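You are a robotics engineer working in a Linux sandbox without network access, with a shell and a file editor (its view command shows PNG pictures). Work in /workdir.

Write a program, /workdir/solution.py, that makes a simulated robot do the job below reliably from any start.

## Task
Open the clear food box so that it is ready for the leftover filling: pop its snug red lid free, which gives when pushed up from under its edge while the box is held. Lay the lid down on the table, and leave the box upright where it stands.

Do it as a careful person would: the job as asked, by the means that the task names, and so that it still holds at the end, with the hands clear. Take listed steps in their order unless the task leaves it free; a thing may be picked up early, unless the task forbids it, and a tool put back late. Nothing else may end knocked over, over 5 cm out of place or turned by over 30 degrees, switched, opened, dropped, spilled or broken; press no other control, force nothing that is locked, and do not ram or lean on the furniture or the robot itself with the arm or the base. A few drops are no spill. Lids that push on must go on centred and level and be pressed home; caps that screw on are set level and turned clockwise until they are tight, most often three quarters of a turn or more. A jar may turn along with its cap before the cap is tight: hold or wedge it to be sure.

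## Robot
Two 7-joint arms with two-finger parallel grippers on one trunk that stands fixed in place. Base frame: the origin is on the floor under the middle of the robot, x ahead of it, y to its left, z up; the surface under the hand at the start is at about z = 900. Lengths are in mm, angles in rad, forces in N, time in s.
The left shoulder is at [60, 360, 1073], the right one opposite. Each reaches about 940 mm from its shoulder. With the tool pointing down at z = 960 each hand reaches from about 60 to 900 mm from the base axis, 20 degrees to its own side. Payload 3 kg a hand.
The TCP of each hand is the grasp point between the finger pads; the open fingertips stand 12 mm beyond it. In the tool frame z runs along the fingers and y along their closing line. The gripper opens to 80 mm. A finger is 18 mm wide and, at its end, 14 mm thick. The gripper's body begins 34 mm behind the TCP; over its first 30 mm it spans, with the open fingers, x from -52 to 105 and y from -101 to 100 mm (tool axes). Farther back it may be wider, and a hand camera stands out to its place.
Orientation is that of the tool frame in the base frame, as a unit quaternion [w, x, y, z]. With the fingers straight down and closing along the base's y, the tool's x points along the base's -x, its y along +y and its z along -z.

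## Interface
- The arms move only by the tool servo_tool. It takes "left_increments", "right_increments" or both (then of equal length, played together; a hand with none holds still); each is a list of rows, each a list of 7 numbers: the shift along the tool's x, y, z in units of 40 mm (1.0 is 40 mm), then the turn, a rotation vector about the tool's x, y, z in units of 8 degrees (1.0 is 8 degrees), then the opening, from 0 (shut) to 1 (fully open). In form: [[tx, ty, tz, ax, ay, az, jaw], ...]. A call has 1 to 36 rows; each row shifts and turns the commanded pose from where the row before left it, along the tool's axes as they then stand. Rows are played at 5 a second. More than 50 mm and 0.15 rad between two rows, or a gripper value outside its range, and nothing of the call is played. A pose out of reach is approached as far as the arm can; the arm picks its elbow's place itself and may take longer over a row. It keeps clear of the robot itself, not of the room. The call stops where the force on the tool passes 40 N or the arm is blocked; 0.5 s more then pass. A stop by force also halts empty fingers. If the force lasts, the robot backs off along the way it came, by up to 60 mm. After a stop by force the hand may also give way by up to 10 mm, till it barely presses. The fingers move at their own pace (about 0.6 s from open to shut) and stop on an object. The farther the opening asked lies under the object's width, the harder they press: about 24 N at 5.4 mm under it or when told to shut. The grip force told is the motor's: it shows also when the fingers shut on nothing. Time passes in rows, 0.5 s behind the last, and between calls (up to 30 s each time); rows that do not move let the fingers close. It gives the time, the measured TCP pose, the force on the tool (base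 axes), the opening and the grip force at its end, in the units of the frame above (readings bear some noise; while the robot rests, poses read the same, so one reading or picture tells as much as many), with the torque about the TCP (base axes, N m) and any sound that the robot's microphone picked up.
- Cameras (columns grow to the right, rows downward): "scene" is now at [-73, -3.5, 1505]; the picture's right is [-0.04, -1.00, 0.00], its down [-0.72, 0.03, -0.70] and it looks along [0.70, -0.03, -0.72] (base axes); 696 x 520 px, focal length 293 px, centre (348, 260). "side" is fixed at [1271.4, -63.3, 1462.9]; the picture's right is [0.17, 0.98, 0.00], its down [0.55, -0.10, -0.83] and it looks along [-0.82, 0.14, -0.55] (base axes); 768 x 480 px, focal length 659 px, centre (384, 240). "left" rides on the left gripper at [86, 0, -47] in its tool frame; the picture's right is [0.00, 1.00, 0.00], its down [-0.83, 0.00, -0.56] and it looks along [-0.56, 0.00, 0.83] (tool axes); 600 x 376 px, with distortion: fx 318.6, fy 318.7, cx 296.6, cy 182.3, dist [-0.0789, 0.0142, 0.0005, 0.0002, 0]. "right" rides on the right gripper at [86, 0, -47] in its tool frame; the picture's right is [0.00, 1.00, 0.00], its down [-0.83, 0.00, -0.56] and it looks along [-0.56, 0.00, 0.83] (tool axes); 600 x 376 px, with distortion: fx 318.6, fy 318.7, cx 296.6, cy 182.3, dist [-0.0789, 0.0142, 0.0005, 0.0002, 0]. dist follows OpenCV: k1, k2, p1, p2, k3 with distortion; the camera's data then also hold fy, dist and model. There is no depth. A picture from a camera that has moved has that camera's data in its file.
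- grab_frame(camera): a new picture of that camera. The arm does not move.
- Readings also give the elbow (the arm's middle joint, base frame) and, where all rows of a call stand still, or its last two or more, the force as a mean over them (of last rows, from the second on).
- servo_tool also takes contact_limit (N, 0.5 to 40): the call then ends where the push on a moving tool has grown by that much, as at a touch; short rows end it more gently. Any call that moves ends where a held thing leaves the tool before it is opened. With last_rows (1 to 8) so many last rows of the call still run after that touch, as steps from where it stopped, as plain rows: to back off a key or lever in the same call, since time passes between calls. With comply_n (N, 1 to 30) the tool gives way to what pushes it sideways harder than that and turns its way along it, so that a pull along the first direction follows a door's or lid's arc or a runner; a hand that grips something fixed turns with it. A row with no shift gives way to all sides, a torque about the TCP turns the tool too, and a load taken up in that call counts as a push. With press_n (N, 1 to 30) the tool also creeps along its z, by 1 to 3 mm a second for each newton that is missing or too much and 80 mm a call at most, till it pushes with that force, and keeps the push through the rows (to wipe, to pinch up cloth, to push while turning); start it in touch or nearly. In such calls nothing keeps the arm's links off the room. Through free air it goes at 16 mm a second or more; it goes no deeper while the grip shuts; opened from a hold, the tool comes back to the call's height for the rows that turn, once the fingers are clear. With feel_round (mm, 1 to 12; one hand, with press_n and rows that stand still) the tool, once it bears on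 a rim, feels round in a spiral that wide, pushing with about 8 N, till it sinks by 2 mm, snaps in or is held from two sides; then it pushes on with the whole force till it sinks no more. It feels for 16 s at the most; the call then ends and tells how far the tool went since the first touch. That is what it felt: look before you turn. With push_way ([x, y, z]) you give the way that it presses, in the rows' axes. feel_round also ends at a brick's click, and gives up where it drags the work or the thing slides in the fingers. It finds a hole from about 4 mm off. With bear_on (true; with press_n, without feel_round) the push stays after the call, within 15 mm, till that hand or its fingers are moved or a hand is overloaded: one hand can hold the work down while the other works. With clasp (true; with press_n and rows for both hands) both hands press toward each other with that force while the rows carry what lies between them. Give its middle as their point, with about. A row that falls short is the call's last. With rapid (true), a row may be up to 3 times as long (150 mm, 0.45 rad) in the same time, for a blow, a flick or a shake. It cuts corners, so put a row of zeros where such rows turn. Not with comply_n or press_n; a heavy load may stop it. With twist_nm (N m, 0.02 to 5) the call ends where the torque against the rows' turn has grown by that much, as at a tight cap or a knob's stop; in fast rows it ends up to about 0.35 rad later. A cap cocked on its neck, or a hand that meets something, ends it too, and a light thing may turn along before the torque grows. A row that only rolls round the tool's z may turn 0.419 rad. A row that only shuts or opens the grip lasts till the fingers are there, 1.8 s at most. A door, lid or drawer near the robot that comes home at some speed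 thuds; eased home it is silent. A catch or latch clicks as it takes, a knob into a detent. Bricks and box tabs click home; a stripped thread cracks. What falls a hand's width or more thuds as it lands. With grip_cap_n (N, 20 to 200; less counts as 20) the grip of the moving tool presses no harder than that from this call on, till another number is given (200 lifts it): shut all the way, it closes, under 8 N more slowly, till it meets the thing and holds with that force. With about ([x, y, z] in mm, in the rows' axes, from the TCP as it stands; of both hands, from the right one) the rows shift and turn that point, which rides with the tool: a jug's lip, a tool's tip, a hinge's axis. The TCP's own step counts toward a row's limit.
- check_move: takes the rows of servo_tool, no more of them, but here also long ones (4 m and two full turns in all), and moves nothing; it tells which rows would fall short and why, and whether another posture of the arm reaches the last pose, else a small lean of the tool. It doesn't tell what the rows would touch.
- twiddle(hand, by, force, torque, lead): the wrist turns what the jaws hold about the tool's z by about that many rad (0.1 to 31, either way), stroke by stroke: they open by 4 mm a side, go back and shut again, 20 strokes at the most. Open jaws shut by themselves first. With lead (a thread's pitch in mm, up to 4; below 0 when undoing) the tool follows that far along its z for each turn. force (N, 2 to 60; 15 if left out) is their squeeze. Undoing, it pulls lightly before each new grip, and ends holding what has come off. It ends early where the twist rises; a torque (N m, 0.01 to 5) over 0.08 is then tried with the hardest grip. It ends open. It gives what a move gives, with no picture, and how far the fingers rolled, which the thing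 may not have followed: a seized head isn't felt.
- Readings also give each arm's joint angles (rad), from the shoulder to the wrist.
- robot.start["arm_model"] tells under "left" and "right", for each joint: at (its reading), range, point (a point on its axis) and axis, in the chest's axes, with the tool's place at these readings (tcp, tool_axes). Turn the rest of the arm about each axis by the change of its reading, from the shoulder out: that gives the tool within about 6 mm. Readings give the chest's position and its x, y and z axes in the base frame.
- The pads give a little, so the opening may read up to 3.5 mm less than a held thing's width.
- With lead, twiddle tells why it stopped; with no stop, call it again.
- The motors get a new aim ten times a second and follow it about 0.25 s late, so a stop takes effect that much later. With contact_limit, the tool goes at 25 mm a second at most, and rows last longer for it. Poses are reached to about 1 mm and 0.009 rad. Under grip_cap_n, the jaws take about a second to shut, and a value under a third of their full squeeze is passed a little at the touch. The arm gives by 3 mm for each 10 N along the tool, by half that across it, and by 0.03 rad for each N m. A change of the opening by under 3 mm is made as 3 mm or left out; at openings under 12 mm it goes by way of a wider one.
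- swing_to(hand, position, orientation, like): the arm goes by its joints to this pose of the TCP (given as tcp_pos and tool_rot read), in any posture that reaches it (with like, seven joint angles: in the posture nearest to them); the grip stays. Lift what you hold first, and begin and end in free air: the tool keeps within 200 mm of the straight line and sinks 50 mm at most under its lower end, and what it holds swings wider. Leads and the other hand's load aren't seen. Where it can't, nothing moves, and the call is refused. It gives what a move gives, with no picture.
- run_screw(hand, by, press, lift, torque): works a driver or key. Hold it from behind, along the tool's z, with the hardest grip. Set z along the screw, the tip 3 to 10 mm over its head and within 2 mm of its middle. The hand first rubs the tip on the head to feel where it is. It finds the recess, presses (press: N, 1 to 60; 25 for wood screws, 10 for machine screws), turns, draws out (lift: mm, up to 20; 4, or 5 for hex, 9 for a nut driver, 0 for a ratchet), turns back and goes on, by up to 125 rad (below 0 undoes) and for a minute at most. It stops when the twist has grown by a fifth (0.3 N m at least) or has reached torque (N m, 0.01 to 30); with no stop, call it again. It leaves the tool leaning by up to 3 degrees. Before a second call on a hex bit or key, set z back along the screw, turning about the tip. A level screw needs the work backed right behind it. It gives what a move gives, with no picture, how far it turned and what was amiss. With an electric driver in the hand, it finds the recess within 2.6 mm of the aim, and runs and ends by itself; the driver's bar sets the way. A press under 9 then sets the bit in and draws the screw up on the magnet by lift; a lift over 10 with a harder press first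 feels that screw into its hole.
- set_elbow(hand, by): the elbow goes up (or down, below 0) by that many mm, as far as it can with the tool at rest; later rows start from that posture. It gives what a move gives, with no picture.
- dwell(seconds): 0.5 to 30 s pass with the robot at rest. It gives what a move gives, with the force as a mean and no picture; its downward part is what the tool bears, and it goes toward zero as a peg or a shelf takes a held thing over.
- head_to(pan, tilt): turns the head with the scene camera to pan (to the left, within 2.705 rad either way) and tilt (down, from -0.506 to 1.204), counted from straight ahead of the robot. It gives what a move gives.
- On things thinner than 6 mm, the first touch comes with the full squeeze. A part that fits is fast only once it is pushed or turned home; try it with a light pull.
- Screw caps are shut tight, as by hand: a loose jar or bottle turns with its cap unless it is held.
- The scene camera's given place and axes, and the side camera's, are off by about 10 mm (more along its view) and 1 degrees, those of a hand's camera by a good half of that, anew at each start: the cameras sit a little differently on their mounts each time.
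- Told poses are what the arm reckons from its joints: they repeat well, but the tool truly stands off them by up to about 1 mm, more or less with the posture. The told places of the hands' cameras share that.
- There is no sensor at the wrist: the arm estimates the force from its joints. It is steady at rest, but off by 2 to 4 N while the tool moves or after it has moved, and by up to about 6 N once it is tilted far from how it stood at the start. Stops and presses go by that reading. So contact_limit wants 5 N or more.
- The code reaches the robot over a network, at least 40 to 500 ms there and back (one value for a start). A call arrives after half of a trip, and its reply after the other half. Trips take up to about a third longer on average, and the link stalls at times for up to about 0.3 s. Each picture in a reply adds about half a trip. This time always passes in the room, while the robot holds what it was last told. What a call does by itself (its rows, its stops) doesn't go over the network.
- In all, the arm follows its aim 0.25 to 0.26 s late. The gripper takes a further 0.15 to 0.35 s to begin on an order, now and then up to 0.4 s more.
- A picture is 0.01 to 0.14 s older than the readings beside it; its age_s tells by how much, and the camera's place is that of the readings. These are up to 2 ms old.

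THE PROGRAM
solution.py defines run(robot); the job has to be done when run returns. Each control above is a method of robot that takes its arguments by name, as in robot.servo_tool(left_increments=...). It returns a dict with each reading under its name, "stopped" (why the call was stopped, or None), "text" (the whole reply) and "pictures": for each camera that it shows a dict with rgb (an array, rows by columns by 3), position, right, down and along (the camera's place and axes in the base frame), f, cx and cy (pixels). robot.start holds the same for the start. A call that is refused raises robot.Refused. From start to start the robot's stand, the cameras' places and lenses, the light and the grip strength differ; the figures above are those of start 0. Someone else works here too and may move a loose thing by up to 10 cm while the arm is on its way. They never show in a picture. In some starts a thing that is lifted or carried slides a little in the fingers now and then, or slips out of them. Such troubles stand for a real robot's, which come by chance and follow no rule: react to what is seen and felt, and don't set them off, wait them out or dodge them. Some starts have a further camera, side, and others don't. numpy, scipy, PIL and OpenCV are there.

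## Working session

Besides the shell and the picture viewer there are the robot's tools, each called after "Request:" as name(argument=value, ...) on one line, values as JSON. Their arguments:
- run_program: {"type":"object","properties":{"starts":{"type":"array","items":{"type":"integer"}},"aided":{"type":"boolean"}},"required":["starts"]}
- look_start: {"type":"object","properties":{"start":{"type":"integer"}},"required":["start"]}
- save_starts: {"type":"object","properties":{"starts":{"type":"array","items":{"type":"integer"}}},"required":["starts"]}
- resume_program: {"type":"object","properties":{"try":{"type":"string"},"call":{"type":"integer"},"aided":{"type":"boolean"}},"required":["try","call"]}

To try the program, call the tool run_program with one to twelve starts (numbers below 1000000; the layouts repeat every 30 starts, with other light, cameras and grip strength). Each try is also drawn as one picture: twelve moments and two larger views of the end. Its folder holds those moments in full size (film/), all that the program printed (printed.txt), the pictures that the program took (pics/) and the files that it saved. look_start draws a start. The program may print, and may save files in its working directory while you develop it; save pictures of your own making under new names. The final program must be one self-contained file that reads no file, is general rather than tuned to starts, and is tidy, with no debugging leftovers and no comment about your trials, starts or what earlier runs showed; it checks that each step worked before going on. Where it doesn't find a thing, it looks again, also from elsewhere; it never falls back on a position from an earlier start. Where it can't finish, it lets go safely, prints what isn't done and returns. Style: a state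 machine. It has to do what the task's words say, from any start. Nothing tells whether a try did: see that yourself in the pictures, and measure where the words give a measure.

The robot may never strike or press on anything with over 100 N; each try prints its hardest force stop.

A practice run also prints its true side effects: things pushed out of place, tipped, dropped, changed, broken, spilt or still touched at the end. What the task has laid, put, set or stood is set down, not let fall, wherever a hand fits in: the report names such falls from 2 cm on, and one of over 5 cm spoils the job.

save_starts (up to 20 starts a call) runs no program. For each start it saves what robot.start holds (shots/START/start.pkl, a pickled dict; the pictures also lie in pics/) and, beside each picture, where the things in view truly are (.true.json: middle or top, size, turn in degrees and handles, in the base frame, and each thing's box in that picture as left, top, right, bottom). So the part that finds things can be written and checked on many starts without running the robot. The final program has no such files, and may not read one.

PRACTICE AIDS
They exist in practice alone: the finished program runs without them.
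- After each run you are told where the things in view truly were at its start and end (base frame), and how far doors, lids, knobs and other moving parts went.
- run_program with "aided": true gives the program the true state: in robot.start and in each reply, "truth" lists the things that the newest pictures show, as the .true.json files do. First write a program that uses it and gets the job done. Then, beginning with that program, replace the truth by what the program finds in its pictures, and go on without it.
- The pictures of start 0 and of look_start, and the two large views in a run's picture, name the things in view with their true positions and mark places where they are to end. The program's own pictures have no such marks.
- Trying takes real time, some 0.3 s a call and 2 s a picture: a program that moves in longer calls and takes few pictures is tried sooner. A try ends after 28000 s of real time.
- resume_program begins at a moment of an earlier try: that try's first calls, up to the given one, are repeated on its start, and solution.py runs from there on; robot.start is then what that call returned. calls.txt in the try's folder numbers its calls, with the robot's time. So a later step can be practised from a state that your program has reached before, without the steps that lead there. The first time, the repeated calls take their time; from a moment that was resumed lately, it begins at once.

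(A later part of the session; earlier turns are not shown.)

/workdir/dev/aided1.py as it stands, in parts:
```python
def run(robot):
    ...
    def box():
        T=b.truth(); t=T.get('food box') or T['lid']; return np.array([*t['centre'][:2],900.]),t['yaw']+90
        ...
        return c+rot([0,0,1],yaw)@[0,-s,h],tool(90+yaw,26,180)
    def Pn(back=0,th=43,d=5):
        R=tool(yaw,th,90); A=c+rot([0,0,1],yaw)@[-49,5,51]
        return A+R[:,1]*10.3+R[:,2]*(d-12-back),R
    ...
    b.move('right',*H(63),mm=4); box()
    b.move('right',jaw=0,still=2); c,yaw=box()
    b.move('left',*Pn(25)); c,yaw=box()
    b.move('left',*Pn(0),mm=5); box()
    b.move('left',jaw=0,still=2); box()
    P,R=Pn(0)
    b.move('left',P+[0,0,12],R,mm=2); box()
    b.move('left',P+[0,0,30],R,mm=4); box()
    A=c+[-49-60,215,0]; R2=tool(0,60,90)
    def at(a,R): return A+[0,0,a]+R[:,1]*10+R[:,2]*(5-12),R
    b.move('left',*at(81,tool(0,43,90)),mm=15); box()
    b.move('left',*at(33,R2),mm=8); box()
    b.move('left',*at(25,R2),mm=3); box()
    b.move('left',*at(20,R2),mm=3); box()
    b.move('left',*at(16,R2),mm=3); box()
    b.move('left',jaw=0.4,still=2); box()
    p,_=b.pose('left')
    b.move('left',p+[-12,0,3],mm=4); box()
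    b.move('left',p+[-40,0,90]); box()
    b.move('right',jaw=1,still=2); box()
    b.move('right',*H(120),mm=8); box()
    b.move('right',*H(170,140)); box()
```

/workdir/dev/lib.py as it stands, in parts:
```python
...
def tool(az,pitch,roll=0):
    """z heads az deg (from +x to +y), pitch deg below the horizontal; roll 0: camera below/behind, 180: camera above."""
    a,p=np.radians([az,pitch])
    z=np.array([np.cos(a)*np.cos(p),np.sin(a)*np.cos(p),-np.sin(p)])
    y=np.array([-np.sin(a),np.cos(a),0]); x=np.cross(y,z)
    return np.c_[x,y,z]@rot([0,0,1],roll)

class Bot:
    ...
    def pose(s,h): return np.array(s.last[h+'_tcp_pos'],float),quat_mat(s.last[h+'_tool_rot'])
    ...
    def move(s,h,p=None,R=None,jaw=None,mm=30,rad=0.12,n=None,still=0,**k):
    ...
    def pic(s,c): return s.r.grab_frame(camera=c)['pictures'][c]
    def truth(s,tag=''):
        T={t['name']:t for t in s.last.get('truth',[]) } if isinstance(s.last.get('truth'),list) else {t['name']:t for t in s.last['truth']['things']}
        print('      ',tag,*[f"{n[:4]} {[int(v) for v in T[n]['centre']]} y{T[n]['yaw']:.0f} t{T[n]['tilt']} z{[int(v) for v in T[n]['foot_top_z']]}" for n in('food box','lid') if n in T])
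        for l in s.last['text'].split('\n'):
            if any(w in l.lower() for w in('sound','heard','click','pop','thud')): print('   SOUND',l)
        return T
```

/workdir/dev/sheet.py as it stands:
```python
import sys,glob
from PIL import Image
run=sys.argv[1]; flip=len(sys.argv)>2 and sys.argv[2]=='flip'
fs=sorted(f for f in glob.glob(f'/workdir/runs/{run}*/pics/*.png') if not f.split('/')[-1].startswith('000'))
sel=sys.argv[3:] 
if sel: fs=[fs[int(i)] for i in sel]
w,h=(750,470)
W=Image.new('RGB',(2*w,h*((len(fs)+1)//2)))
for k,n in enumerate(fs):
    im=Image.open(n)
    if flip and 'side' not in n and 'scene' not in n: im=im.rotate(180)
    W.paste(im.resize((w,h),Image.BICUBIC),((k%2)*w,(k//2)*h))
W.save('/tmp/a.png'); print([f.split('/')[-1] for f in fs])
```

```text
truly, at the end (base frame, mm): food box middle [830.0, 1.0, 930.0], turned -90.0 degrees; lid middle [783.0, 210.0, 913.0], turned -91.0 degrees; right table drawer middle [879.0, -300.0, 778.0], slid to 0.0 (shut 0.0, open 360.0); left table drawer middle [879.0, 300.0, 778.0], slid to 0.0 (shut 0.0, open 360.0); glass mixing bowl middle [1152.0, 2.0, 951.0], turned -90.0 degrees; pumpkin filling middle [1148.0, 1.0, 932.0]; stained baking tray middle [1139.0, -360.0, 912.0], turned -89.0 degrees
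truly, parts that move: right table drawer slides from 0 (shut) to 360 (open) mm: 0 at the start, 0 to 0 on the way, 0 at the end; left table drawer slides from 0 (shut) to 360 (open) mm: 0 at the start, 0 to 0 on the way, 0 at the end
3] y-90 t2 z[899, 967] lid [830, -1, 966] y-90 t3 z[955, 978]
   SOUND heard: pop
28.5 l [783.    5.7 993.6] err [0.1 0.7 0.3] 0.2deg F[-1.0, 3.6, 0.6] oF[-0.7, -1.0, 0.6] op 19.2/77.6 g 29.8 
        food [829, 1, 935] y-90 t4 z[899, 972] lid [831, 1, 985] y-90 t5 z[972, 999]
32.5 l [722.1 215.2 993.6] err [-0.6  0.2  0.5] 0.3deg F[-0.3, 3.6, 1.9] oF[-1.3, -1.3, 0.7] op 19.2/77.6 g 29.5 
        food [829, 1, 934] y-90 t3 z[899, 969] lid [770, 210, 985] y-90 t5 z[971, 998]
34.7 l [727.1 215.4 946.7] err [0.9 0.4 2.6] 1.0deg F[-2.9, 2.5, 5.2] oF[-1.5, -1.5, 0.6] op 19.2/77.6 g 29.8 
        food [830, 1, 933] y-90 t3 z[899, 967] lid [770, 210, 925] y-90 t21 z[900, 951]
36.5 l [725.5 214.9 935.3] err [-0.7 -0.1 -0.8] 0.4deg F[-1.2, 1.5, 5.9] oF[-1.5, -1.4, -0.3] op 19.2/77.6 g 29.9 
        food [830, 0, 933] y-90 t2 z[899, 967] lid [772, 211, 919] y-88 t11 z[899, 940]
37.8 l [726.3 215.4 928.7] err [ 0.1  0.4 -2.4] 0.8deg F[-2.2, 1.4, 0.8] oF[-2.4, -2.2, 0.3] op 11.0/77.6 g 29.8 
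        food [830, 0, 932] y-90 t2 z[900, 965] lid [775, 211, 923] y-89 t16 z[899, 948]
38.9 l [725.9 215.3 928.3] err [-0.3  0.3  1.2] 0.4deg F[-2.4, 3.0, 2.6] oF[-1.7, -1.7, -0.6] op 11.0/77.6 g 30.1 
        food [830, 0, 932] y-90 t2 z[900, 965] lid [775, 210, 924] y-89 t17 z[899, 949]
40.8 l [725.8 215.3 927.2] err [-0.1  0.  -1.1] 0.0deg F[-1.6, 2.7, 1.3] oF[-2.0, -1.9, -0.4] op 32.0/77.6 g 0.0 
        food [830, 0, 932] y-90 t2 z[900, 965] lid [783, 210, 913] y-91 t3 z[900, 927]
42.5 l [714.1 214.6 930.8] err [ 0.3 -0.7  0.6] 0.0deg F[-0.6, 2.4, -0.1] oF[-2.0, -2.2, -0.6] op 32.0/77.6 g 0.0 
        food [830, 0, 932] y-90 t1 z[900, 964] lid [783, 210, 913] y-91 t3 z[900, 927]
44.3 l [ 685.   215.2 1016.9] err [-0.8 -0.1 -0.3] 0.0deg F[-1.0, 2.9, -0.3] oF[-2.0, -2.1, -0.4] op 32.0/77.6 g 0.0 
        food [830, 0, 932] y-90 t1 z[900, 963] lid [783, 210, 913] y-91 t3 z[900, 927]
45.8 r [830.1 -63.2 933.4] err [0.1 0.1 0. ] 0.1deg F[-1.4, -1.9, -1.0] oF[-0.8, 3.3, -0.3] op 80.0/32.0 g 0.1 
        food [830, 1, 930] y-90 t0 z[900, 961] lid [783, 210, 913] y-91 t3 z[900, 927]
48.3 r [ 829.3 -119.8  932.9] err [-0.7  0.2 -0.1] 0.5deg F[-0.5, 0.4, -1.1] oF[-0.7, 3.1, -0.3] op 80.0/32.0 g 0.0 
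        food [830, 1, 930] y-90 t0 z[900, 961] lid [783, 210, 913] y-91 t3 z[900, 927]
50.1 r [ 829.6 -170.1 1039.2] err [-0.4 -0.1 -0.8] 0.3deg F[-1.2, 0.1, -1.8] oF[-0.6, 2.5, 0.7] op 80.0/32.0 g 0.0 
        food [830, 1, 930] y-90 t0 z[900, 961] lid [783, 210, 913] y-91 t3 z[900, 927]

start 11: the program ran to its end; ended at 46 s after 26 calls; force stops 0; side effects: none; picture: runs/009_start11/film.png
truly, at the start (base frame, mm): food box middle [780.0, 0.0, 930.0], turned -90.0 degrees; lid middle [780.0, 0.0, 959.0], turned -90.0 degrees; left table drawer middle [829.0, 300.0, 778.0], slid to 0.0 (shut 0.0, open 360.0)
truly, at the end (base frame, mm): food box middle [780.0, 1.0, 930.0], turned -90.0 degrees; lid middle [739.0, 196.0, 913.0], turned -106.0 degrees; right table drawer middle [829.0, -300.0, 778.0], slid to 0.0 (shut 0.0, open 360.0); left table drawer middle [829.0, 300.0, 778.0], slid to 0.0 (shut 0.0, open 360.0); glass mixing bowl middle [1102.0, 2.0, 951.0], turned -90.0 degrees; pumpkin filling middle [1098.0, 1.0, 932.0]; stained baking tray middle [1089.0, -360.0, 912.0], turned -89.0 degrees; burnt pumpkin scrap middle [1182.0, -226.0, 904.0], turned -90.0 degrees
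truly, parts that move: left table drawer slides from 0 (shut) to 360 (open) mm: 0 at the start, 0 to 0 on the way, 0 at the end; right table drawer slides from 0 (shut) to 360 (open) mm: 0 at the start, 0 to 0 on the way, 0 at the end
r [0.4 0.2 0.1] 0.1deg F[2.0, 1.3, -4.3] oF[-0.7, -0.5, 1.5] op 19.0/77.5 g 41.8 
        food [780, 1, 932] y-90 t1 z[900, 964] lid [781, 0, 986] y-90 t4 z[974, 998]
29.2 l [672.  215.5 992.7] err [-0.7  0.5 -0.4] 0.1deg F[4.5, -0.7, -2.9] oF[-0.8, -1.6, 0.3] op 19.0/77.5 g 41.9 
        food [780, 0, 931] y-90 t1 z[900, 962] lid [720, 210, 985] y-90 t4 z[974, 997]
31.4 l [677.2 214.4 945.3] err [ 1.  -0.6  1.2] 0.7deg F[2.7, 0.2, 0.9] oF[-0.4, -0.6, -0.1] op 18.9/77.5 g 42.0 
        food [780, 0, 931] y-90 t1 z[900, 962] lid [721, 209, 925] y-90 t20 z[900, 950]
32.9 l [676.  213.9 938.3] err [-0.2 -1.1  2.2] 0.5deg F[1.1, -0.5, 3.5] oF[-0.5, -0.9, -0.2] op 19.0/77.5 g 42.4 
        food [780, 0, 931] y-90 t0 z[900, 962] lid [722, 210, 921] y-89 t14 z[899, 943]
34.2 l [676.  216.1 927.4] err [-0.2  1.1 -3.7] 1.3deg F[1.1, 1.3, -0.8] oF[-0.3, -0.9, -0.4] op 0.0/77.5 g 32.4 stopped in row 3 (left hand): the held thing left the tool; the commanded pose is now the measured one
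        food [780, 0, 931] y-90 t0 z[900, 962] lid [732, 198, 922] y-104 t15 z[899, 945]
35.2 l [676.6 215.2 927.5] err [0.4 0.2 0.4] 0.2deg F[3.7, 1.8, -1.0] oF[-0.3, -0.7, -0.4] op 0.0/77.5 g 32.5 
        food [780, 1, 931] y-90 t0 z[900, 961] lid [733, 198, 921] y-104 t13 z[899, 942]
37.2 l [676.6 215.1 927.4] err [ 0.  -0.1 -0.1] 0.0deg F[3.8, 1.4, -2.0] oF[-0.4, -0.7, -0.4] op 32.0/77.5 g 0.1 
        food [780, 1, 931] y-90 t0 z[900, 961] lid [739, 196, 913] y-106 t3 z[900, 927]
38.7 l [664.6 215.4 929.9] err [ 0.   0.3 -0.5] 0.0deg F[4.0, -0.2, -1.8] oF[-0.1, -0.7, -0.4] op 32.0/77.5 g 0.0 
        food [780, 0, 931] y-90 t0 z[900, 961] lid [739, 196, 913] y-106 t3 z[900, 927]
40.3 l [ 635.9  215.6 1016.5] err [-0.7  0.5 -0.9] 0.1deg F[2.9, 0.6, -2.6] oF[-0.9, -1.1, -1.0] op 32.0/77.5 g 0.0 
        food [780, 0, 931] y-90 t0 z[900, 961] lid [739, 196, 913] y-106 t3 z[900, 927]
41.7 r [779.9 -62.7 932.7] err [-0.1 -0.1  0. ] 0.2deg F[-1.1, -1.1, -1.0] oF[3.4, 0.0, -1.2] op 80.0/32.0 g 0.0 
        food [780, 1, 930] y-90 t0 z[900, 961] lid [739, 196, 913] y-106 t3 z[900, 927]
44.0 r [ 779.6 -119.9  932.9] err [-0.4  0.1 -0.1] 0.5deg F[-3.2, 0.0, 1.1] oF[3.4, 0.1, -1.3] op 80.0/32.0 g 0.2 
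        food [780, 1, 930] y-90 t0 z[900, 961] lid [739, 196, 913] y-106 t3 z[900, 927]
45.6 r [ 780.3 -170.8 1040.5] err [ 0.3 -0.8  0.5] 0.1deg F[-2.8, -1.4, -1.9] oF[2.7, -0.2, -1.6] op 80.0/32.0 g 0.0 
        food [780, 1, 930] y-90 t0 z[900, 961] lid [739, 196, 913] y-106 t3 z[900, 927]
```

```bash
cd /workdir && cat >> dev/lib.py <<'EOF'
import builtins
def print(*a):
    with open('log.txt','a') as f: builtins.print(*a,file=f)
EOF
cat runs/009_start8/calls.txt | head -16 | tr '\n' ';'; grep -A1 -n "" runs/009_start8/printed.txt | sed -n '9,26p' | cut -c1-150; cat dev/lib.py > solution.py && cat >> solution.py <<'EOF'

def run(robot):
    b=Bot(robot); b.jaw['right']=0; b.jaw['left']=0
    P,R=b.pose('left')
    for h in range(2,44,2):
        b.move('left',P+[0,0,h],R,mm=2); b.truth()
        if h in (4,12,20,26): b.pic('left')
EOF
```

```text
1 0.3 s grab_frame;2 1.8 s dwell;3 3.7 s servo_tool;4 6.3 s swing_to;5 9.0 s swing_to;6 10.6 s servo_tool;7 11.9 s servo_tool;8 13.6 s servo_tool;9 15.5 s servo_tool;10 17.4 s servo_tool;11 19.0 s servo_tool;12 21.1 s servo_tool;13 23.0 s servo_tool;14 25.0 s servo_tool;15 27.1 s servo_tool;16 30.9 s servo_tool;9:11.9 r [ 780.1 -109.9  933.8] err [0.1 0.1 0.8] 0.4deg F[-1.1, 2.3, 0.8] oF[0.2, -0.5, 1.0] op 80.0/40.1 g 0.0 
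10:        food [780, 0, 930] y-90 t0 z[900, 961] lid [780, 0, 959] y-90 t0 z[951, 968]
11:13.6 r [780.6 -80.3 932.9] err [ 0.6 -0.3 -0.1] 0.3deg F[-0.3, 3.2, -1.0] oF[0.3, -0.6, 0.9] op 80.0/40.1 g 0.0 
12:        food [780, 0, 930] y-90 t0 z[900, 961] lid [780, 0, 959] y-90 t0 z[951, 968]
13:15.5 r [779.7 -63.2 932.5] err [-0.3 -0.2 -0.5] 0.3deg F[-0.2, 2.7, 0.1] oF[0.3, -0.5, 0.9] op 80.0/40.1 g 0.1 
14:        food [780, 0, 930] y-90 t0 z[900, 961] lid [780, 0, 959] y-90 t0 z[951, 968]
15:17.4 r [779.7 -63.3 932.7] err [ 0.  -0.1  0.2] 0.0deg F[-0.4, 2.7, 0.2] oF[0.3, -0.5, 0.9] op 77.7/40.1 g 25.7 
16:        food [780, 0, 930] y-90 t0 z[900, 961] lid [780, 0, 959] y-90 t0 z[951, 968]
17:19.0 l [714.4   5.1 980.6] err [-0.2  0.1  0.2] 0.2deg F[0.7, -1.6, 1.6] oF[-0.4, 3.2, 0.4] op 40.1/77.7 g 0.2 
18:        food [780, 0, 930] y-90 t0 z[900, 961] lid [780, 0, 959] y-90 t0 z[951, 968]
19:21.1 l [733.4   4.7 963.3] err [ 0.5 -0.3 -0. ] 0.2deg F[1.3, -0.3, 1.3] oF[0.0, 2.9, 0.1] op 40.1/77.7 g 0.0 
20:        food [780, 0, 930] y-90 t0 z[900, 961] lid [780, 0, 959] y-90 t0 z[951, 968]
21:23.0 l [733.1   4.5 963.9] err [-0.3 -0.2  0.6] 0.4deg F[1.3, -0.1, 2.8] oF[0.2, 2.3, 0.6] op 21.1/77.7 g 25.8 
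22:        food [780, 0, 930] y-90 t0 z[900, 961] lid [780, 0, 959] y-90 t0 z[951, 968]
23:25.0 l [733.5   5.3 973.7] err [ 0.6  0.3 -1.6] 0.6deg F[0.5, -2.2, -4.4] oF[1.7, 4.1, 3.3] op 19.9/77.7 g 26.4  heard:pop
24:        food [780, 1, 934] y-90 t3 z[899, 968] lid [781, 0, 967] y-91 t3 z[955, 978]
25:   SOUND heard: pop
26:27.1 l [733.3   5.8 995.3] err [0.4 0.8 2. ] 0.3deg F[0.0, -0.6, 0.1] oF[-0.2, 5.6, 4.0] op 19.4/77.5 g 25.3 
```

Request:
resume_program(try="009_start8", call=13, aided=true)

```text
start 8: the program ran to its end; ended at 52 s after 25 calls; force stops 0; side effects: food box is still touched; food box/cap is still touched; picture: runs/010_start8/film.png
truly, at the start (base frame, mm): food box middle [780.0, 0.0, 930.0], turned -90.0 degrees; lid middle [780.0, 0.0, 959.0], turned -90.0 degrees; left table drawer middle [829.0, 300.0, 778.0], slid to 0.0 (shut 0.0, open 360.0)
truly, at the end (base frame, mm): food box middle [780.0, 1.0, 932.0], turned -90.0 degrees; lid middle [782.0, -1.0, 998.0], turned -90.0 degrees; right table drawer middle [829.0, -300.0, 778.0], slid to 0.0 (shut 0.0, open 360.0); pumpkin filling middle [1098.0, 1.0, 932.0]; glass mixing bowl middle [1102.0, 2.0, 951.0], turned -90.0 degrees; left table drawer middle [829.0, 300.0, 778.0], slid to 0.0 (shut 0.0, open 360.0); stained baking tray middle [1089.0, -360.0, 912.0], turned -89.0 degrees; burnt pumpkin scrap middle [1182.0, -226.0, 904.0], turned -90.0 degrees
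truly, parts that move: left table drawer slides from 0 (shut) to 360 (open) mm: 0 at the start, 0 to 0 on the way, 0 at the end; right table drawer slides from 0 (shut) to 360 (open) mm: 0 at the start, 0 to 0 on the way, 0 at the end
```

```bash
cd /workdir; cat > dev/log.sh <<'EOF'
#!/bin/bash
grep -v SOUND /workdir/runs/$1*/log.txt | sed -E 's/err \[[^]]*\] [0-9.]+deg//' | awk '/^      /{printf "%s\n",$0; next}{printf "\n%s",$0}' | tr -s ' ' | grep -v '^$'
EOF
chmod +x dev/log.sh; dev/log.sh 010; python3 dev/sheet.py 010 no -4 -3 -2 -1
```

```text
24.0 l [733.1 4.8 964.5] F[1.1, -0.9, -0.7] oF[0.1, 2.5, 1.3] op 20.9/77.7 g 25.8 food [780, 0, 931] y-90 t1 z[900, 961] lid [780, 0, 960] y-90 t1 z[951, 969]
25.5 l [733.5 4.6 969.5] F[0.0, -1.6, 2.5] oF[1.3, 3.6, 1.1] op 19.9/77.7 g 25.6 heard:pop food [780, 0, 930] y-90 t0 z[900, 961] lid [781, 0, 963] y-90 t3 z[953, 974]
27.1 l [733.3 4.5 969.6] F[1.2, -1.7, 1.8] oF[1.2, 3.0, 0.8] op 19.9/77.7 g 26.0 food [780, 0, 930] y-90 t0 z[900, 961] lid [781, 0, 963] y-90 t3 z[953, 974]
28.4 l [732.9 4.1 970.7] F[0.2, -1.8, -2.0] oF[1.2, 3.3, 2.2] op 19.8/77.7 g 26.2 food [780, 0, 931] y-90 t1 z[900, 962] lid [781, 0, 964] y-90 t3 z[953, 975]
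29.6 l [733. 3.9 974. ] F[-0.3, -2.9, -4.2] oF[1.3, 4.1, 4.3] op 19.8/77.7 g 26.2 food [780, 0, 934] y-90 t3 z[899, 969] lid [781, -1, 967] y-90 t3 z[956, 978]
30.9 l [733.2 4.5 975.9] F[-0.1, -3.7, -5.8] oF[1.3, 4.6, 5.8] op 19.8/77.7 g 25.7 food [780, 1, 935] y-90 t3 z[901, 970] lid [781, 0, 969] y-90 t3 z[957, 980]
32.7 l [733.1 4.2 977.4] F[-0.6, -3.2, -7.8] oF[1.7, 4.5, 7.4] op 19.8/77.7 g 25.6 food [780, 1, 937] y-90 t3 z[901, 973] lid [781, 0, 970] y-90 t4 z[958, 982]
34.0 l [733.2 4.6 979.8] F[-0.5, -4.4, -9.8] oF[1.8, 5.7, 9.6] op 19.8/77.7 g 25.8 food [780, 2, 939] y-90 t4 z[902, 976] lid [781, 0, 973] y-90 t4 z[959, 986]
35.2 l [732.9 3.3 983.1] F[-0.4, -4.3, -6.8] oF[2.0, 5.8, 6.5] op 19.8/77.7 g 26.1 food [780, 2, 939] y-90 t6 z[900, 978] lid [781, -1, 975] y-90 t5 z[960, 990]
36.3 l [732.7 3.6 985.2] F[-0.9, -5.7, -5.6] oF[1.8, 7.1, 6.0] op 19.8/77.7 g 25.8 food [780, 3, 940] y-90 t7 z[900, 980] lid [781, -1, 977] y-90 t5 z[962, 992]
38.7 l [732.8 5.7 984.5] F[1.5, -0.2, 1.7] oF[-0.9, 4.5, 3.0] op 19.4/77.7 g 25.9 food [780, 1, 936] y-90 t5 z[899, 973] lid [781, 1, 976] y-90 t5 z[963, 990]
40.8 l [733.7 5.2 989.4] F[0.4, -0.7, -0.1] oF[-0.8, 4.0, 2.6] op 19.4/77.7 g 25.8 food [780, 1, 935] y-90 t4 z[899, 971] lid [782, 0, 981] y-90 t5 z[967, 995]
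41.8 l [733.6 4.5 990.4] F[1.2, -1.3, -0.2] oF[-0.9, 4.2, 2.6] op 19.4/77.7 g 25.6 food [780, 1, 935] y-90 t4 z[899, 970] lid [782, 0, 982] y-90 t5 z[968, 996]
43.4 l [732.2 3.5 992.4] F[1.5, -1.6, 0.5] oF[-0.8, 4.3, 2.4] op 19.4/77.7 g 25.7 food [780, 1, 934] y-90 t3 z[899, 969] lid [781, -1, 984] y-90 t5 z[971, 998]
44.7 l [733.6 4.4 993.3] F[1.3, -1.6, 0.5] oF[-0.9, 4.2, 2.3] op 19.4/77.7 g 26.3 food [780, 1, 934] y-90 t3 z[899, 969] lid [782, 0, 985] y-90 t5 z[971, 999]
46.0 l [733.3 4.1 996.9] F[2.3, -1.2, 0.3] oF[-1.1, 4.2, 2.3] op 19.4/77.7 g 25.6 food [780, 1, 934] y-90 t3 z[899, 968] lid [781, -1, 989] y-90 t5 z[975, 1002]
47.0 l [733.2 4.9 997.5] F[2.1, -0.6, -0.1] oF[-0.6, 4.2, 1.5] op 19.4/77.7 g 26.1 food [780, 1, 933] y-90 t3 z[899, 967] lid [781, 0, 989] y-90 t5 z[976, 1003]
48.3 l [ 733.1 4. 1000.1] F[1.7, -0.4, 0.1] oF[-0.9, 4.1, 1.2] op 19.4/77.7 g 25.8 food [780, 1, 933] y-90 t2 z[899, 966] lid [781, -1, 992] y-90 t5 z[978, 1006]
49.6 l [ 732.8 4.9 1002.5] F[1.6, -1.1, 0.1] oF[-1.1, 3.6, 1.1] op 19.4/77.7 g 26.0 food [780, 1, 933] y-90 t2 z[899, 966] lid [781, 0, 994] y-90 t5 z[981, 1007]
50.6 l [ 732.6 3.9 1004.3] F[1.7, -1.0, -0.4] oF[-0.9, 3.8, 0.9] op 19.4/77.7 g 25.7 food [780, 1, 933] y-90 t2 z[899, 966] lid [781, -1, 996] y-90 t5 z[982, 1010]
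51.7 l [ 733.3 4.2 1005.6] F[0.9, -0.6, -0.3] oF[-0.6, 3.8, 0.3] op 19.4/77.7 g 25.4 food [780, 1, 932] y-90 t2 z[899, 966] lid [782, -1, 998] y-90 t5 z[984, 1011]
['021_left.png', '027_left.png', '033_left.png', '038_left.png']
```

View /tmp/a.png

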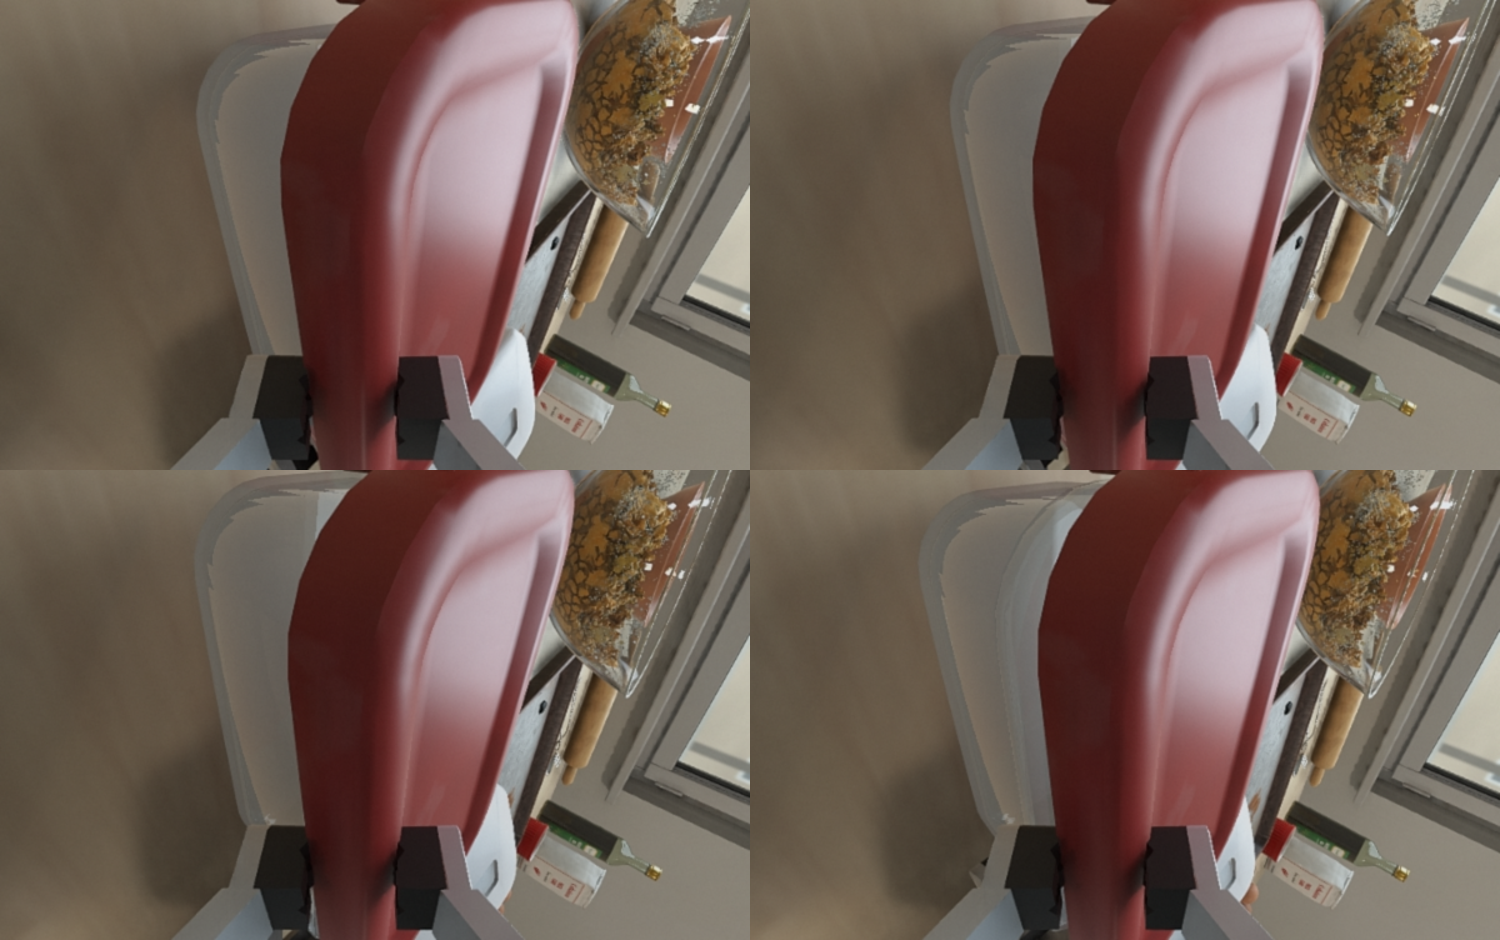

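```bash
cd /workdir && python3 - <<'EOF'
s=open('dev/aided1.py').read()
s=s.replace("def Pn(back=0,th=43,d=5)","def Pn(back=0,th=43,d=3.5)")
s=s.replace("R2=tool(0,60,90)","R2=tool(0,56,90)").replace("R[:,2]*(5-12),R","R[:,2]*(3.5-12),R")
s=s.replace("""    b.move('left',*at(25,R2),mm=3); box()
    b.move('left',*at(20,R2),mm=3); box()
    b.move('left',*at(16,R2),mm=3); box()
""","""    b.move('left',*at(25,R2),mm=3); box()
""")
open('dev/aided1.py','w').write(s)
EOF
cat dev/lib.py dev/aided1.py > solution.py
```

```text
(no output)
```

Request:
run_program(starts=[12,13,14,15,16,17,18,19,20,21], aided=true)

```text
start 12: the program ran to its end; ended at 38 s after 24 calls; force stops 0; side effects: none; picture: runs/011_start12/film.png
truly, at the start (base frame, mm): food box middle [780.0, 50.0, 930.0], turned -90.0 degrees; lid middle [780.0, 50.0, 959.0], turned -90.0 degrees
truly, at the end (base frame, mm): food box middle [780.0, 50.0, 930.0], turned -90.0 degrees; lid middle [717.0, 259.0, 913.0], turned -90.0 degrees; right table drawer middle [829.0, -250.0, 778.0], slid to 0.0 (shut 0.0, open 360.0); left table drawer middle [829.0, 350.0, 778.0], slid to 0.0 (shut 0.0, open 360.0); glass mixing bowl middle [1102.0, 52.0, 951.0], turned -90.0 degrees; pumpkin filling middle [1098.0, 51.0, 932.0]; stained baking tray middle [1089.0, -310.0, 912.0], turned -89.0 degrees
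truly, parts that move: right table drawer slides from 0 (shut) to 360 (open) mm: 0 at the start, 0 to 0 on the way, 0 at the end; left table drawer slides from 0 (shut) to 360 (open) mm: 0 at the start, 0 to 0 on the way, 0 at the end

start 13: the program ran to its end; ended at 41 s after 24 calls; force stops 0; side effects: none; picture: runs/011_start13/film.png
truly, at the start (base frame, mm): food box middle [830.0, 0.0, 930.0], turned -90.0 degrees; lid middle [830.0, 0.0, 959.0], turned -90.0 degrees
truly, at the end (base frame, mm): food box middle [830.0, 0.0, 930.0], turned -90.0 degrees; lid middle [769.0, 210.0, 913.0], turned -89.0 degrees; right table drawer middle [879.0, -300.0, 778.0], slid to 0.0 (shut 0.0, open 360.0); left table drawer middle [879.0, 300.0, 778.0], slid to 0.0 (shut 0.0, open 360.0); glass mixing bowl middle [1152.0, 2.0, 951.0], turned -90.0 degrees; pumpkin filling middle [1148.0, 1.0, 932.0]; stained baking tray middle [1139.0, -360.0, 912.0], turned -89.0 degrees
truly, parts that move: right table drawer slides from 0 (shut) to 360 (open) mm: 0 at the start, 0 to 0 on the way, 0 at the end; left table drawer slides from 0 (shut) to 360 (open) mm: 0 at the start, 0 to 0 on the way, 0 at the end

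start 14: the program ran to its end; ended at 45 s after 24 calls; force stops 0; side effects: none; picture: runs/011_start14/film.png
truly, at the start (base frame, mm): food box middle [780.0, 0.0, 930.0], turned -90.0 degrees; lid middle [780.0, 0.0, 959.0], turned -90.0 degrees
truly, at the end (base frame, mm): food box middle [780.0, 0.0, 930.0], turned -90.0 degrees; lid middle [719.0, 208.0, 913.0], turned -90.0 degrees; right table drawer middle [829.0, -300.0, 778.0], slid to 0.0 (shut 0.0, open 360.0); left table drawer middle [829.0, 300.0, 778.0], slid to 0.0 (shut 0.0, open 360.0); glass mixing bowl middle [1102.0, 2.0, 951.0], turned -90.0 degrees; pumpkin filling middle [1098.0, 1.0, 932.0]; stained baking tray middle [1089.0, -360.0, 912.0], turned -89.0 degrees
truly, parts that move: right table drawer slides from 0 (shut) to 360 (open) mm: 0 at the start, 0 to 0 on the way, 0 at the end; left table drawer slides from 0 (shut) to 360 (open) mm: 0 at the start, 0 to 0 on the way, 0 at the end

start 15: the program ran to its end; ended at 43 s after 24 calls; force stops 0; side effects: none; picture: runs/011_start15/film.png
truly, at the start (base frame, mm): food box middle [780.0, 50.0, 930.0], turned -90.0 degrees; lid middle [780.0, 50.0, 959.0], turned -90.0 degrees
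truly, at the end (base frame, mm): food box middle [781.0, 52.0, 930.0], turned -90.0 degrees; lid middle [720.0, 262.0, 913.0], turned -91.0 degrees; right table drawer middle [829.0, -250.0, 778.0], slid to 0.0 (shut 0.0, open 360.0); left table drawer middle [829.0, 350.0, 778.0], slid to 0.0 (shut 0.0, open 360.0); glass mixing bowl middle [1103.0, 52.0, 951.0], turned -90.0 degrees; pumpkin filling middle [1098.0, 51.0, 932.0]; stained baking tray middle [1089.0, -310.0, 912.0], turned -89.0 degrees; burnt pumpkin scrap middle [1182.0, -176.0, 904.0], turned -90.0 degrees
truly, parts that move: right table drawer slides from 0 (shut) to 360 (open) mm: 0 at the start, 0 to 0 on the way, 0 at the end; left table drawer slides from 0 (shut) to 360 (open) mm: 0 at the start, 0 to 0 on the way, 0 at the end

start 16: the program ran to its end; ended at 44 s after 24 calls; force stops 0; side effects: none; picture: runs/011_start16/film.png
truly, at the start (base frame, mm): food box middle [830.0, 0.0, 930.0], turned -90.0 degrees; lid middle [830.0, 0.0, 959.0], turned -90.0 degrees
truly, at the end (base frame, mm): food box middle [830.0, 0.0, 930.0], turned -90.0 degrees; lid middle [769.0, 210.0, 913.0], turned -90.0 degrees; right table drawer middle [879.0, -300.0, 778.0], slid to 0.0 (shut 0.0, open 360.0); left table drawer middle [879.0, 300.0, 778.0], slid to 0.0 (shut 0.0, open 360.0); glass mixing bowl middle [1152.0, 2.0, 951.0], turned -90.0 degrees; pumpkin filling middle [1148.0, 1.0, 932.0]; stained baking tray middle [1139.0, -360.0, 912.0], turned -89.0 degrees
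truly, parts that move: right table drawer slides from 0 (shut) to 360 (open) mm: 0 at the start, 0 to 0 on the way, 0 at the end; left table drawer slides from 0 (shut) to 360 (open) mm: 0 at the start, 0 to 0 on the way, 0 at the end

start 17: the program ran to its end; ended at 49 s after 24 calls; force stops 0; side effects: none; picture: runs/011_start17/film.png
truly, at the start (base frame, mm): food box middle [780.0, 0.0, 930.0], turned -90.0 degrees; lid middle [780.0, 0.0, 959.0], turned -90.0 degrees
truly, at the end (base frame, mm): food box middle [780.0, 1.0, 930.0], turned -90.0 degrees; lid middle [717.0, 209.0, 913.0], turned -90.0 degrees; right table drawer middle [829.0, -300.0, 778.0], slid to 0.0 (shut 0.0, open 360.0); left table drawer middle [829.0, 300.0, 778.0], slid to 0.0 (shut 0.0, open 360.0); glass mixing bowl middle [1102.0, 2.0, 951.0], turned -90.0 degrees; pumpkin filling middle [1098.0, 1.0, 932.0]; stained baking tray middle [1089.0, -360.0, 912.0], turned -89.0 degrees
truly, parts that move: right table drawer slides from 0 (shut) to 360 (open) mm: 0 at the start, 0 to 0 on the way, 0 at the end; left table drawer slides from 0 (shut) to 360 (open) mm: 0 at the start, 0 to 0 on the way, 0 at the end

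start 18: the program ran to its end; ended at 47 s after 24 calls; force stops 0; side effects: none; picture: runs/011_start18/film.png
truly, at the start (base frame, mm): food box middle [780.0, 50.0, 930.0], turned -90.0 degrees
truly, at the end (base frame, mm): food box middle [780.0, 50.0, 930.0], turned -90.0 degrees; lid middle [717.0, 259.0, 913.0], turned -90.0 degrees; right table drawer middle [829.0, -250.0, 778.0], slid to 0.0 (shut 0.0, open 360.0); left table drawer middle [829.0, 350.0, 778.0], slid to 0.0 (shut 0.0, open 360.0); glass mixing bowl middle [1103.0, 52.0, 951.0], turned -90.0 degrees; pumpkin filling middle [1098.0, 51.0, 932.0]; stained baking tray middle [1089.0, -310.0, 912.0], turned -89.0 degrees
truly, parts that move: right table drawer slides from 0 (shut) to 360 (open) mm: 0 at the start, 0 to 0 on the way, 0 at the end; left table drawer slides from 0 (shut) to 360 (open) mm: 0 at the start, 0 to 0 on the way, 0 at the end

start 19: the program ran to its end; ended at 40 s after 24 calls; force stops 0; side effects: none; picture: runs/011_start19/film.png
truly, at the start (base frame, mm): food box middle [830.0, 0.0, 930.0], turned -90.0 degrees; lid middle [830.0, 0.0, 959.0], turned -90.0 degrees
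truly, at the end (base frame, mm): food box middle [831.0, 0.0, 930.0], turned -90.0 degrees; lid middle [775.0, 205.0, 913.0], turned -91.0 degrees; right table drawer middle [879.0, -300.0, 778.0], slid to 0.0 (shut 0.0, open 360.0); left table drawer middle [879.0, 300.0, 778.0], slid to 0.0 (shut 0.0, open 360.0); glass mixing bowl middle [1152.0, 2.0, 951.0], turned -90.0 degrees; pumpkin filling middle [1148.0, 1.0, 932.0]; stained baking tray middle [1139.0, -360.0, 912.0], turned -89.0 degrees
truly, parts that move: right table drawer slides from 0 (shut) to 360 (open) mm: 0 at the start, 0 to 0 on the way, 0 at the end; left table drawer slides from 0 (shut) to 360 (open) mm: 0 at the start, 0 to 0 on the way, 0 at the end

start 20: the program ran to its end; ended at 48 s after 24 calls; force stops 0; side effects: none; picture: runs/011_start20/film.png
truly, at the start (base frame, mm): food box middle [780.0, 0.0, 930.0], turned -90.0 degrees; lid middle [780.0, 0.0, 959.0], turned -90.0 degrees
truly, at the end (base frame, mm): food box middle [780.0, 1.0, 930.0], turned -90.0 degrees; lid middle [717.0, 209.0, 913.0], turned -90.0 degrees; right table drawer middle [829.0, -300.0, 778.0], slid to 0.0 (shut 0.0, open 360.0); left table drawer middle [829.0, 300.0, 778.0], slid to 0.0 (shut 0.0, open 360.0); glass mixing bowl middle [1102.0, 2.0, 951.0], turned -90.0 degrees; pumpkin filling middle [1098.0, 1.0, 932.0]; stained baking tray middle [1089.0, -360.0, 912.0], turned -89.0 degrees
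truly, parts that move: right table drawer slides from 0 (shut) to 360 (open) mm: 0 at the start, 0 to 0 on the way, 0 at the end; left table drawer slides from 0 (shut) to 360 (open) mm: 0 at the start, 0 to 0 on the way, 0 at the end

start 21: the program ran to its end; ended at 40 s after 24 calls; force stops 0; side effects: none; picture: runs/011_start21/film.png
truly, at the start (base frame, mm): food box middle [830.0, 0.0, 930.0], turned -90.0 degrees; lid middle [830.0, 0.0, 959.0], turned -90.0 degrees
truly, at the end (base frame, mm): food box middle [829.0, 1.0, 930.0], turned -91.0 degrees; lid middle [767.0, 211.0, 913.0], turned -89.0 degrees; right table drawer middle [879.0, -300.0, 778.0], slid to 0.0 (shut 0.0, open 360.0); left table drawer middle [879.0, 300.0, 778.0], slid to 0.0 (shut 0.0, open 360.0); glass mixing bowl middle [1152.0, 2.0, 951.0], turned -90.0 degrees; pumpkin filling middle [1148.0, 1.0, 932.0]; stained baking tray middle [1139.0, -360.0, 912.0], turned -89.0 degrees
truly, parts that move: right table drawer slides from 0 (shut) to 360 (open) mm: 0 at the start, 0 to 0 on the way, 0 at the end; left table drawer slides from 0 (shut) to 360 (open) mm: 0 at the start, 0 to 0 on the way, 0 at the end
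```

```bash
cd /workdir; for s in 12 13 14 15 16 17 18 19 20 21; do echo "== $s"; dev/log.sh 011_start$s | grep ' l \[' | sed -n '5,10p' | sed -E 's/^[0-9.]+ l \[[^]]*\] //; s/oF\[[^]]*\] //; s/food \[[^]]*\] y-[0-9]+//; s/ y-[0-9]+//'; done; python3 -c "
from PIL import Image
import glob
print(sorted(glob.glob('runs/011_start19/film/*')))
Image.open('runs/011_start19/film.png').crop((0,600,1280,1000)).save('/tmp/a.png')"
```

```text
== 12
F[-1.6, 2.9, -1.1] op 19.9/77.8 g 29.0  t0 z[900, 961] lid [780, 50, 959] t0 z[951, 968]
F[-2.1, 1.4, -2.2] op 19.3/77.8 g 29.0 heard:pop  t0 z[900, 961] lid [780, 50, 969] t3 z[958, 980]
F[-2.0, 1.2, -1.6] op 19.2/77.8 g 28.4  t0 z[900, 961] lid [780, 49, 987] t3 z[976, 999]
F[-0.8, 1.4, -3.0] op 19.2/77.8 g 29.1  t0 z[900, 961] lid [719, 258, 986] t3 z[974, 997]
F[-1.2, 2.0, -2.5] op 19.2/77.8 g 29.1  t0 z[900, 961] lid [720, 259, 929] t15 z[908, 950]
F[-1.1, 0.8, 1.2] op 19.2/77.8 g 29.4  t0 z[900, 961] lid [721, 260, 923] t15 z[901, 945]
== 13
F[-1.8, 1.0, 0.2] op 19.2/77.8 g 39.0  t0 z[900, 961] lid [830, 0, 959] t0 z[951, 968]
F[-0.2, -0.7, -1.5] op 19.2/77.8 g 38.7 heard:pop  t0 z[900, 961] lid [830, -1, 969] t1 z[960, 979]
F[0.0, 1.3, -0.5] op 19.2/77.8 g 38.4  t0 z[900, 961] lid [830, -1, 988] t1 z[978, 997]
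F[0.3, 0.8, -0.6] op 18.9/77.8 g 39.0  t0 z[900, 961] lid [770, 208, 988] t1 z[978, 998]
F[0.8, 0.7, 0.0] op 18.9/77.8 g 39.1  t0 z[900, 961] lid [770, 209, 928] t15 z[908, 949]
F[-0.7, -0.6, 4.7] op 18.9/77.8 g 38.9  t0 z[900, 961] lid [771, 210, 923] t14 z[901, 944]
== 14
F[-0.7, -1.0, 1.3] op 19.0/77.8 g 36.6  t0 z[900, 961] lid [780, 0, 960] t0 z[951, 968]
F[2.3, -3.3, 0.7] op 19.0/77.8 g 36.0 heard:pop  t0 z[900, 961] lid [781, 0, 971] t0 z[962, 980]
F[2.1, -2.3, 0.6] op 19.0/77.8 g 36.0  t0 z[900, 961] lid [780, -1, 988] t0 z[979, 998]
F[1.2, -2.2, 1.6] op 19.0/77.8 g 36.5  t0 z[900, 961] lid [720, 209, 989] t0 z[980, 998]
F[-0.2, -0.9, 1.4] op 19.0/77.8 g 36.4  t0 z[900, 961] lid [721, 211, 929] t13 z[910, 948]
F[0.3, -2.6, 4.6] op 19.0/77.8 g 36.1  t0 z[900, 961] lid [721, 209, 923] t13 z[904, 942]
== 15
F[2.5, 1.9, 4.2] op 19.3/77.6 g 34.7  t0 z[900, 961] lid [781, 52, 959] t0 z[951, 968]
F[2.7, 1.5, 2.3] op 19.2/77.6 g 34.8 heard:pop  t0 z[900, 961] lid [781, 52, 969] t1 z[960, 978]
F[3.1, -0.5, -0.1] op 19.2/77.6 g 34.6  t0 z[900, 961] lid [781, 51, 989] t1 z[979, 998]
F[1.7, 1.6, -0.1] op 19.0/77.6 g 35.4  t0 z[900, 961] lid [721, 261, 988] t1 z[979, 998]
F[2.1, 1.0, -0.2] op 19.0/77.6 g 34.9  t0 z[900, 961] lid [721, 262, 929] t14 z[910, 949]
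F[1.3, 0.3, 5.3] op 19.0/77.6 g 34.6  t0 z[900, 961] lid [722, 262, 923] t14 z[902, 943]
== 16
F[-1.7, -3.0, -0.3] op 19.2/77.5 g 41.1  t0 z[900, 961] lid [831, 0, 960] t0 z[951, 968]
F[1.2, -1.9, -0.7] op 19.0/77.5 g 41.3 heard:pop  t0 z[900, 961] lid [830, 1, 970] t1 z[960, 979]
F[-1.5, -1.7, -0.3] op 19.0/77.5 g 41.1  t0 z[900, 961] lid [831, 0, 988] t1 z[978, 998]
F[-0.3, -1.7, -1.7] op 19.0/77.5 g 41.2  t0 z[900, 961] lid [768, 210, 988] t1 z[979, 997]
F[0.1, -1.1, 2.3] op 19.0/77.5 g 41.6  t0 z[900, 961] lid [771, 209, 930] t14 z[910, 950]
F[-1.3, -2.6, 4.5] op 19.0/77.5 g 40.8  t0 z[900, 961] lid [771, 211, 923] t14 z[902, 944]
== 17
F[-1.3, 1.5, 2.5] op 19.4/77.7 g 24.3  t0 z[900, 961] lid [780, 0, 959] t0 z[951, 968]
F[-1.6, 2.0, 0.1] op 19.2/77.7 g 24.4 heard:pop  t0 z[900, 961] lid [780, 0, 969] t0 z[960, 978]
F[-0.4, 1.1, -0.4] op 19.2/77.7 g 24.8  t0 z[900, 961] lid [780, 0, 987] t1 z[978, 996]
F[0.6, -1.3, 0.0] op 19.2/77.7 g 24.6  t0 z[900, 961] lid [720, 209, 988] t1 z[979, 998]
F[-0.8, 1.6, 1.3] op 19.2/77.7 g 25.2  t0 z[900, 961] lid [721, 210, 928] t13 z[908, 948]
F[-1.1, 1.3, 4.0] op 19.2/77.7 g 25.1  t0 z[900, 961] lid [720, 209, 923] t13 z[902, 943]
== 18
F[-1.3, 0.1, 1.8] op 19.5/78.0 g 33.1  t0 z[900, 961] lid [780, 50, 959] t0 z[951, 968]
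F[-0.2, 0.2, -1.9] op 19.2/78.0 g 33.4 heard:pop  t0 z[900, 962] lid [781, 49, 969] t2 z[958, 980]
F[2.5, -0.1, -1.1] op 19.2/78.0 g 33.0  t0 z[900, 961] lid [781, 50, 988] t2 z[978, 998]
F[2.6, 0.2, -0.6] op 19.1/78.0 g 33.3  t0 z[900, 961] lid [722, 259, 987] t1 z[977, 997]
F[-0.4, 0.8, 0.7] op 19.1/78.0 g 33.0  t0 z[900, 961] lid [721, 259, 928] t14 z[907, 949]
F[0.1, 1.1, 4.6] op 19.1/78.0 g 32.7  t0 z[900, 961] lid [721, 259, 923] t14 z[901, 944]
== 19
F[-3.2, 3.7, 0.1] op 18.9/77.5 g 42.2  t0 z[900, 961] lid [831, 0, 959] t0 z[951, 968]
F[-1.3, 1.3, -1.3] op 18.9/77.5 g 42.1 heard:pop  t0 z[900, 961] lid [831, 0, 970] t1 z[961, 979]
F[-0.5, 1.8, -0.9] op 18.9/77.5 g 41.6  t0 z[900, 961] lid [831, 0, 988] t0 z[979, 997]
F[-1.1, 0.1, -0.2] op 18.6/77.5 g 41.9  t0 z[900, 961] lid [773, 210, 990] t4 z[978, 1002]
F[-0.2, 2.3, 1.0] op 18.6/77.5 g 42.3  t0 z[900, 961] lid [773, 210, 931] t9 z[915, 948]
F[-0.1, 0.7, 0.8] op 0.0/77.5 g 32.8 stopped in row 3 (left hand): the held thing left the tool; the commanded pose is now the measured one  t0 z[900, 961] lid [775, 205, 913] t3 z[900, 927]
== 20
F[1.0, 1.8, 1.1] op 20.4/77.8 g 23.8  t0 z[900, 961] lid [780, 0, 960] t0 z[951, 968]
F[1.2, 1.1, -0.8] op 19.4/77.8 g 24.0 heard:pop  t1 z[900, 963] lid [780, 0, 968] t4 z[957, 980]
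F[0.6, 1.6, -0.6] op 19.4/77.8 g 24.1  t1 z[900, 962] lid [780, 0, 987] t3 z[976, 999]
F[2.5, -1.0, 1.0] op 19.2/77.8 g 23.7  t0 z[900, 961] lid [720, 210, 986] t4 z[974, 997]
F[0.9, 2.4, 1.1] op 19.2/77.8 g 24.2  t0 z[900, 961] lid [720, 210, 928] t16 z[906, 949]
F[1.5, 1.1, 5.3] op 19.2/77.8 g 24.3  t0 z[900, 961] lid [720, 210, 923] t16 z[900, 946]
== 21
F[-0.6, -0.4, 2.0] op 19.6/77.5 g 36.8  t0 z[900, 961] lid [829, 1, 960] t0 z[951, 968]
F[-2.1, -0.7, -1.7] op 19.0/77.5 g 36.8 heard:pop  t1 z[900, 962] lid [830, 1, 968] t3 z[957, 980]
F[-0.7, -1.6, -1.6] op 19.0/77.5 g 37.2  t1 z[900, 962] lid [829, 0, 987] t3 z[976, 998]
F[-1.1, -0.7, -1.2] op 19.0/77.5 g 36.7  t0 z[900, 962] lid [768, 210, 988] t2 z[977, 999]
F[-0.7, -1.0, -1.4] op 19.0/77.5 g 37.1  t0 z[900, 962] lid [769, 211, 928] t16 z[906, 949]
F[-0.6, -1.0, 1.7] op 19.0/77.5 g 37.0  t0 z[900, 962] lid [769, 211, 922] t15 z[900, 945]
['runs/011_start19/film/00_0s.png', 'runs/011_start19/film/01_0s.png', 'runs/011_start19/film/02_6s.png', 'runs/011_start19/film/03_6s.png', 'runs/011_start19/film/04_12s.png', 'runs/011_start19/film/05_17s.png', 'runs/011_start19/film/06_22s.png', 'runs/011_start19/film/07_27s.png', 'runs/011_start19/film/08_33s.png', 'runs/011_start19/film/09_33s.png', 'runs/011_start19/film/10_40s.png', 'runs/011_start19/film/11_40s.png']
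```

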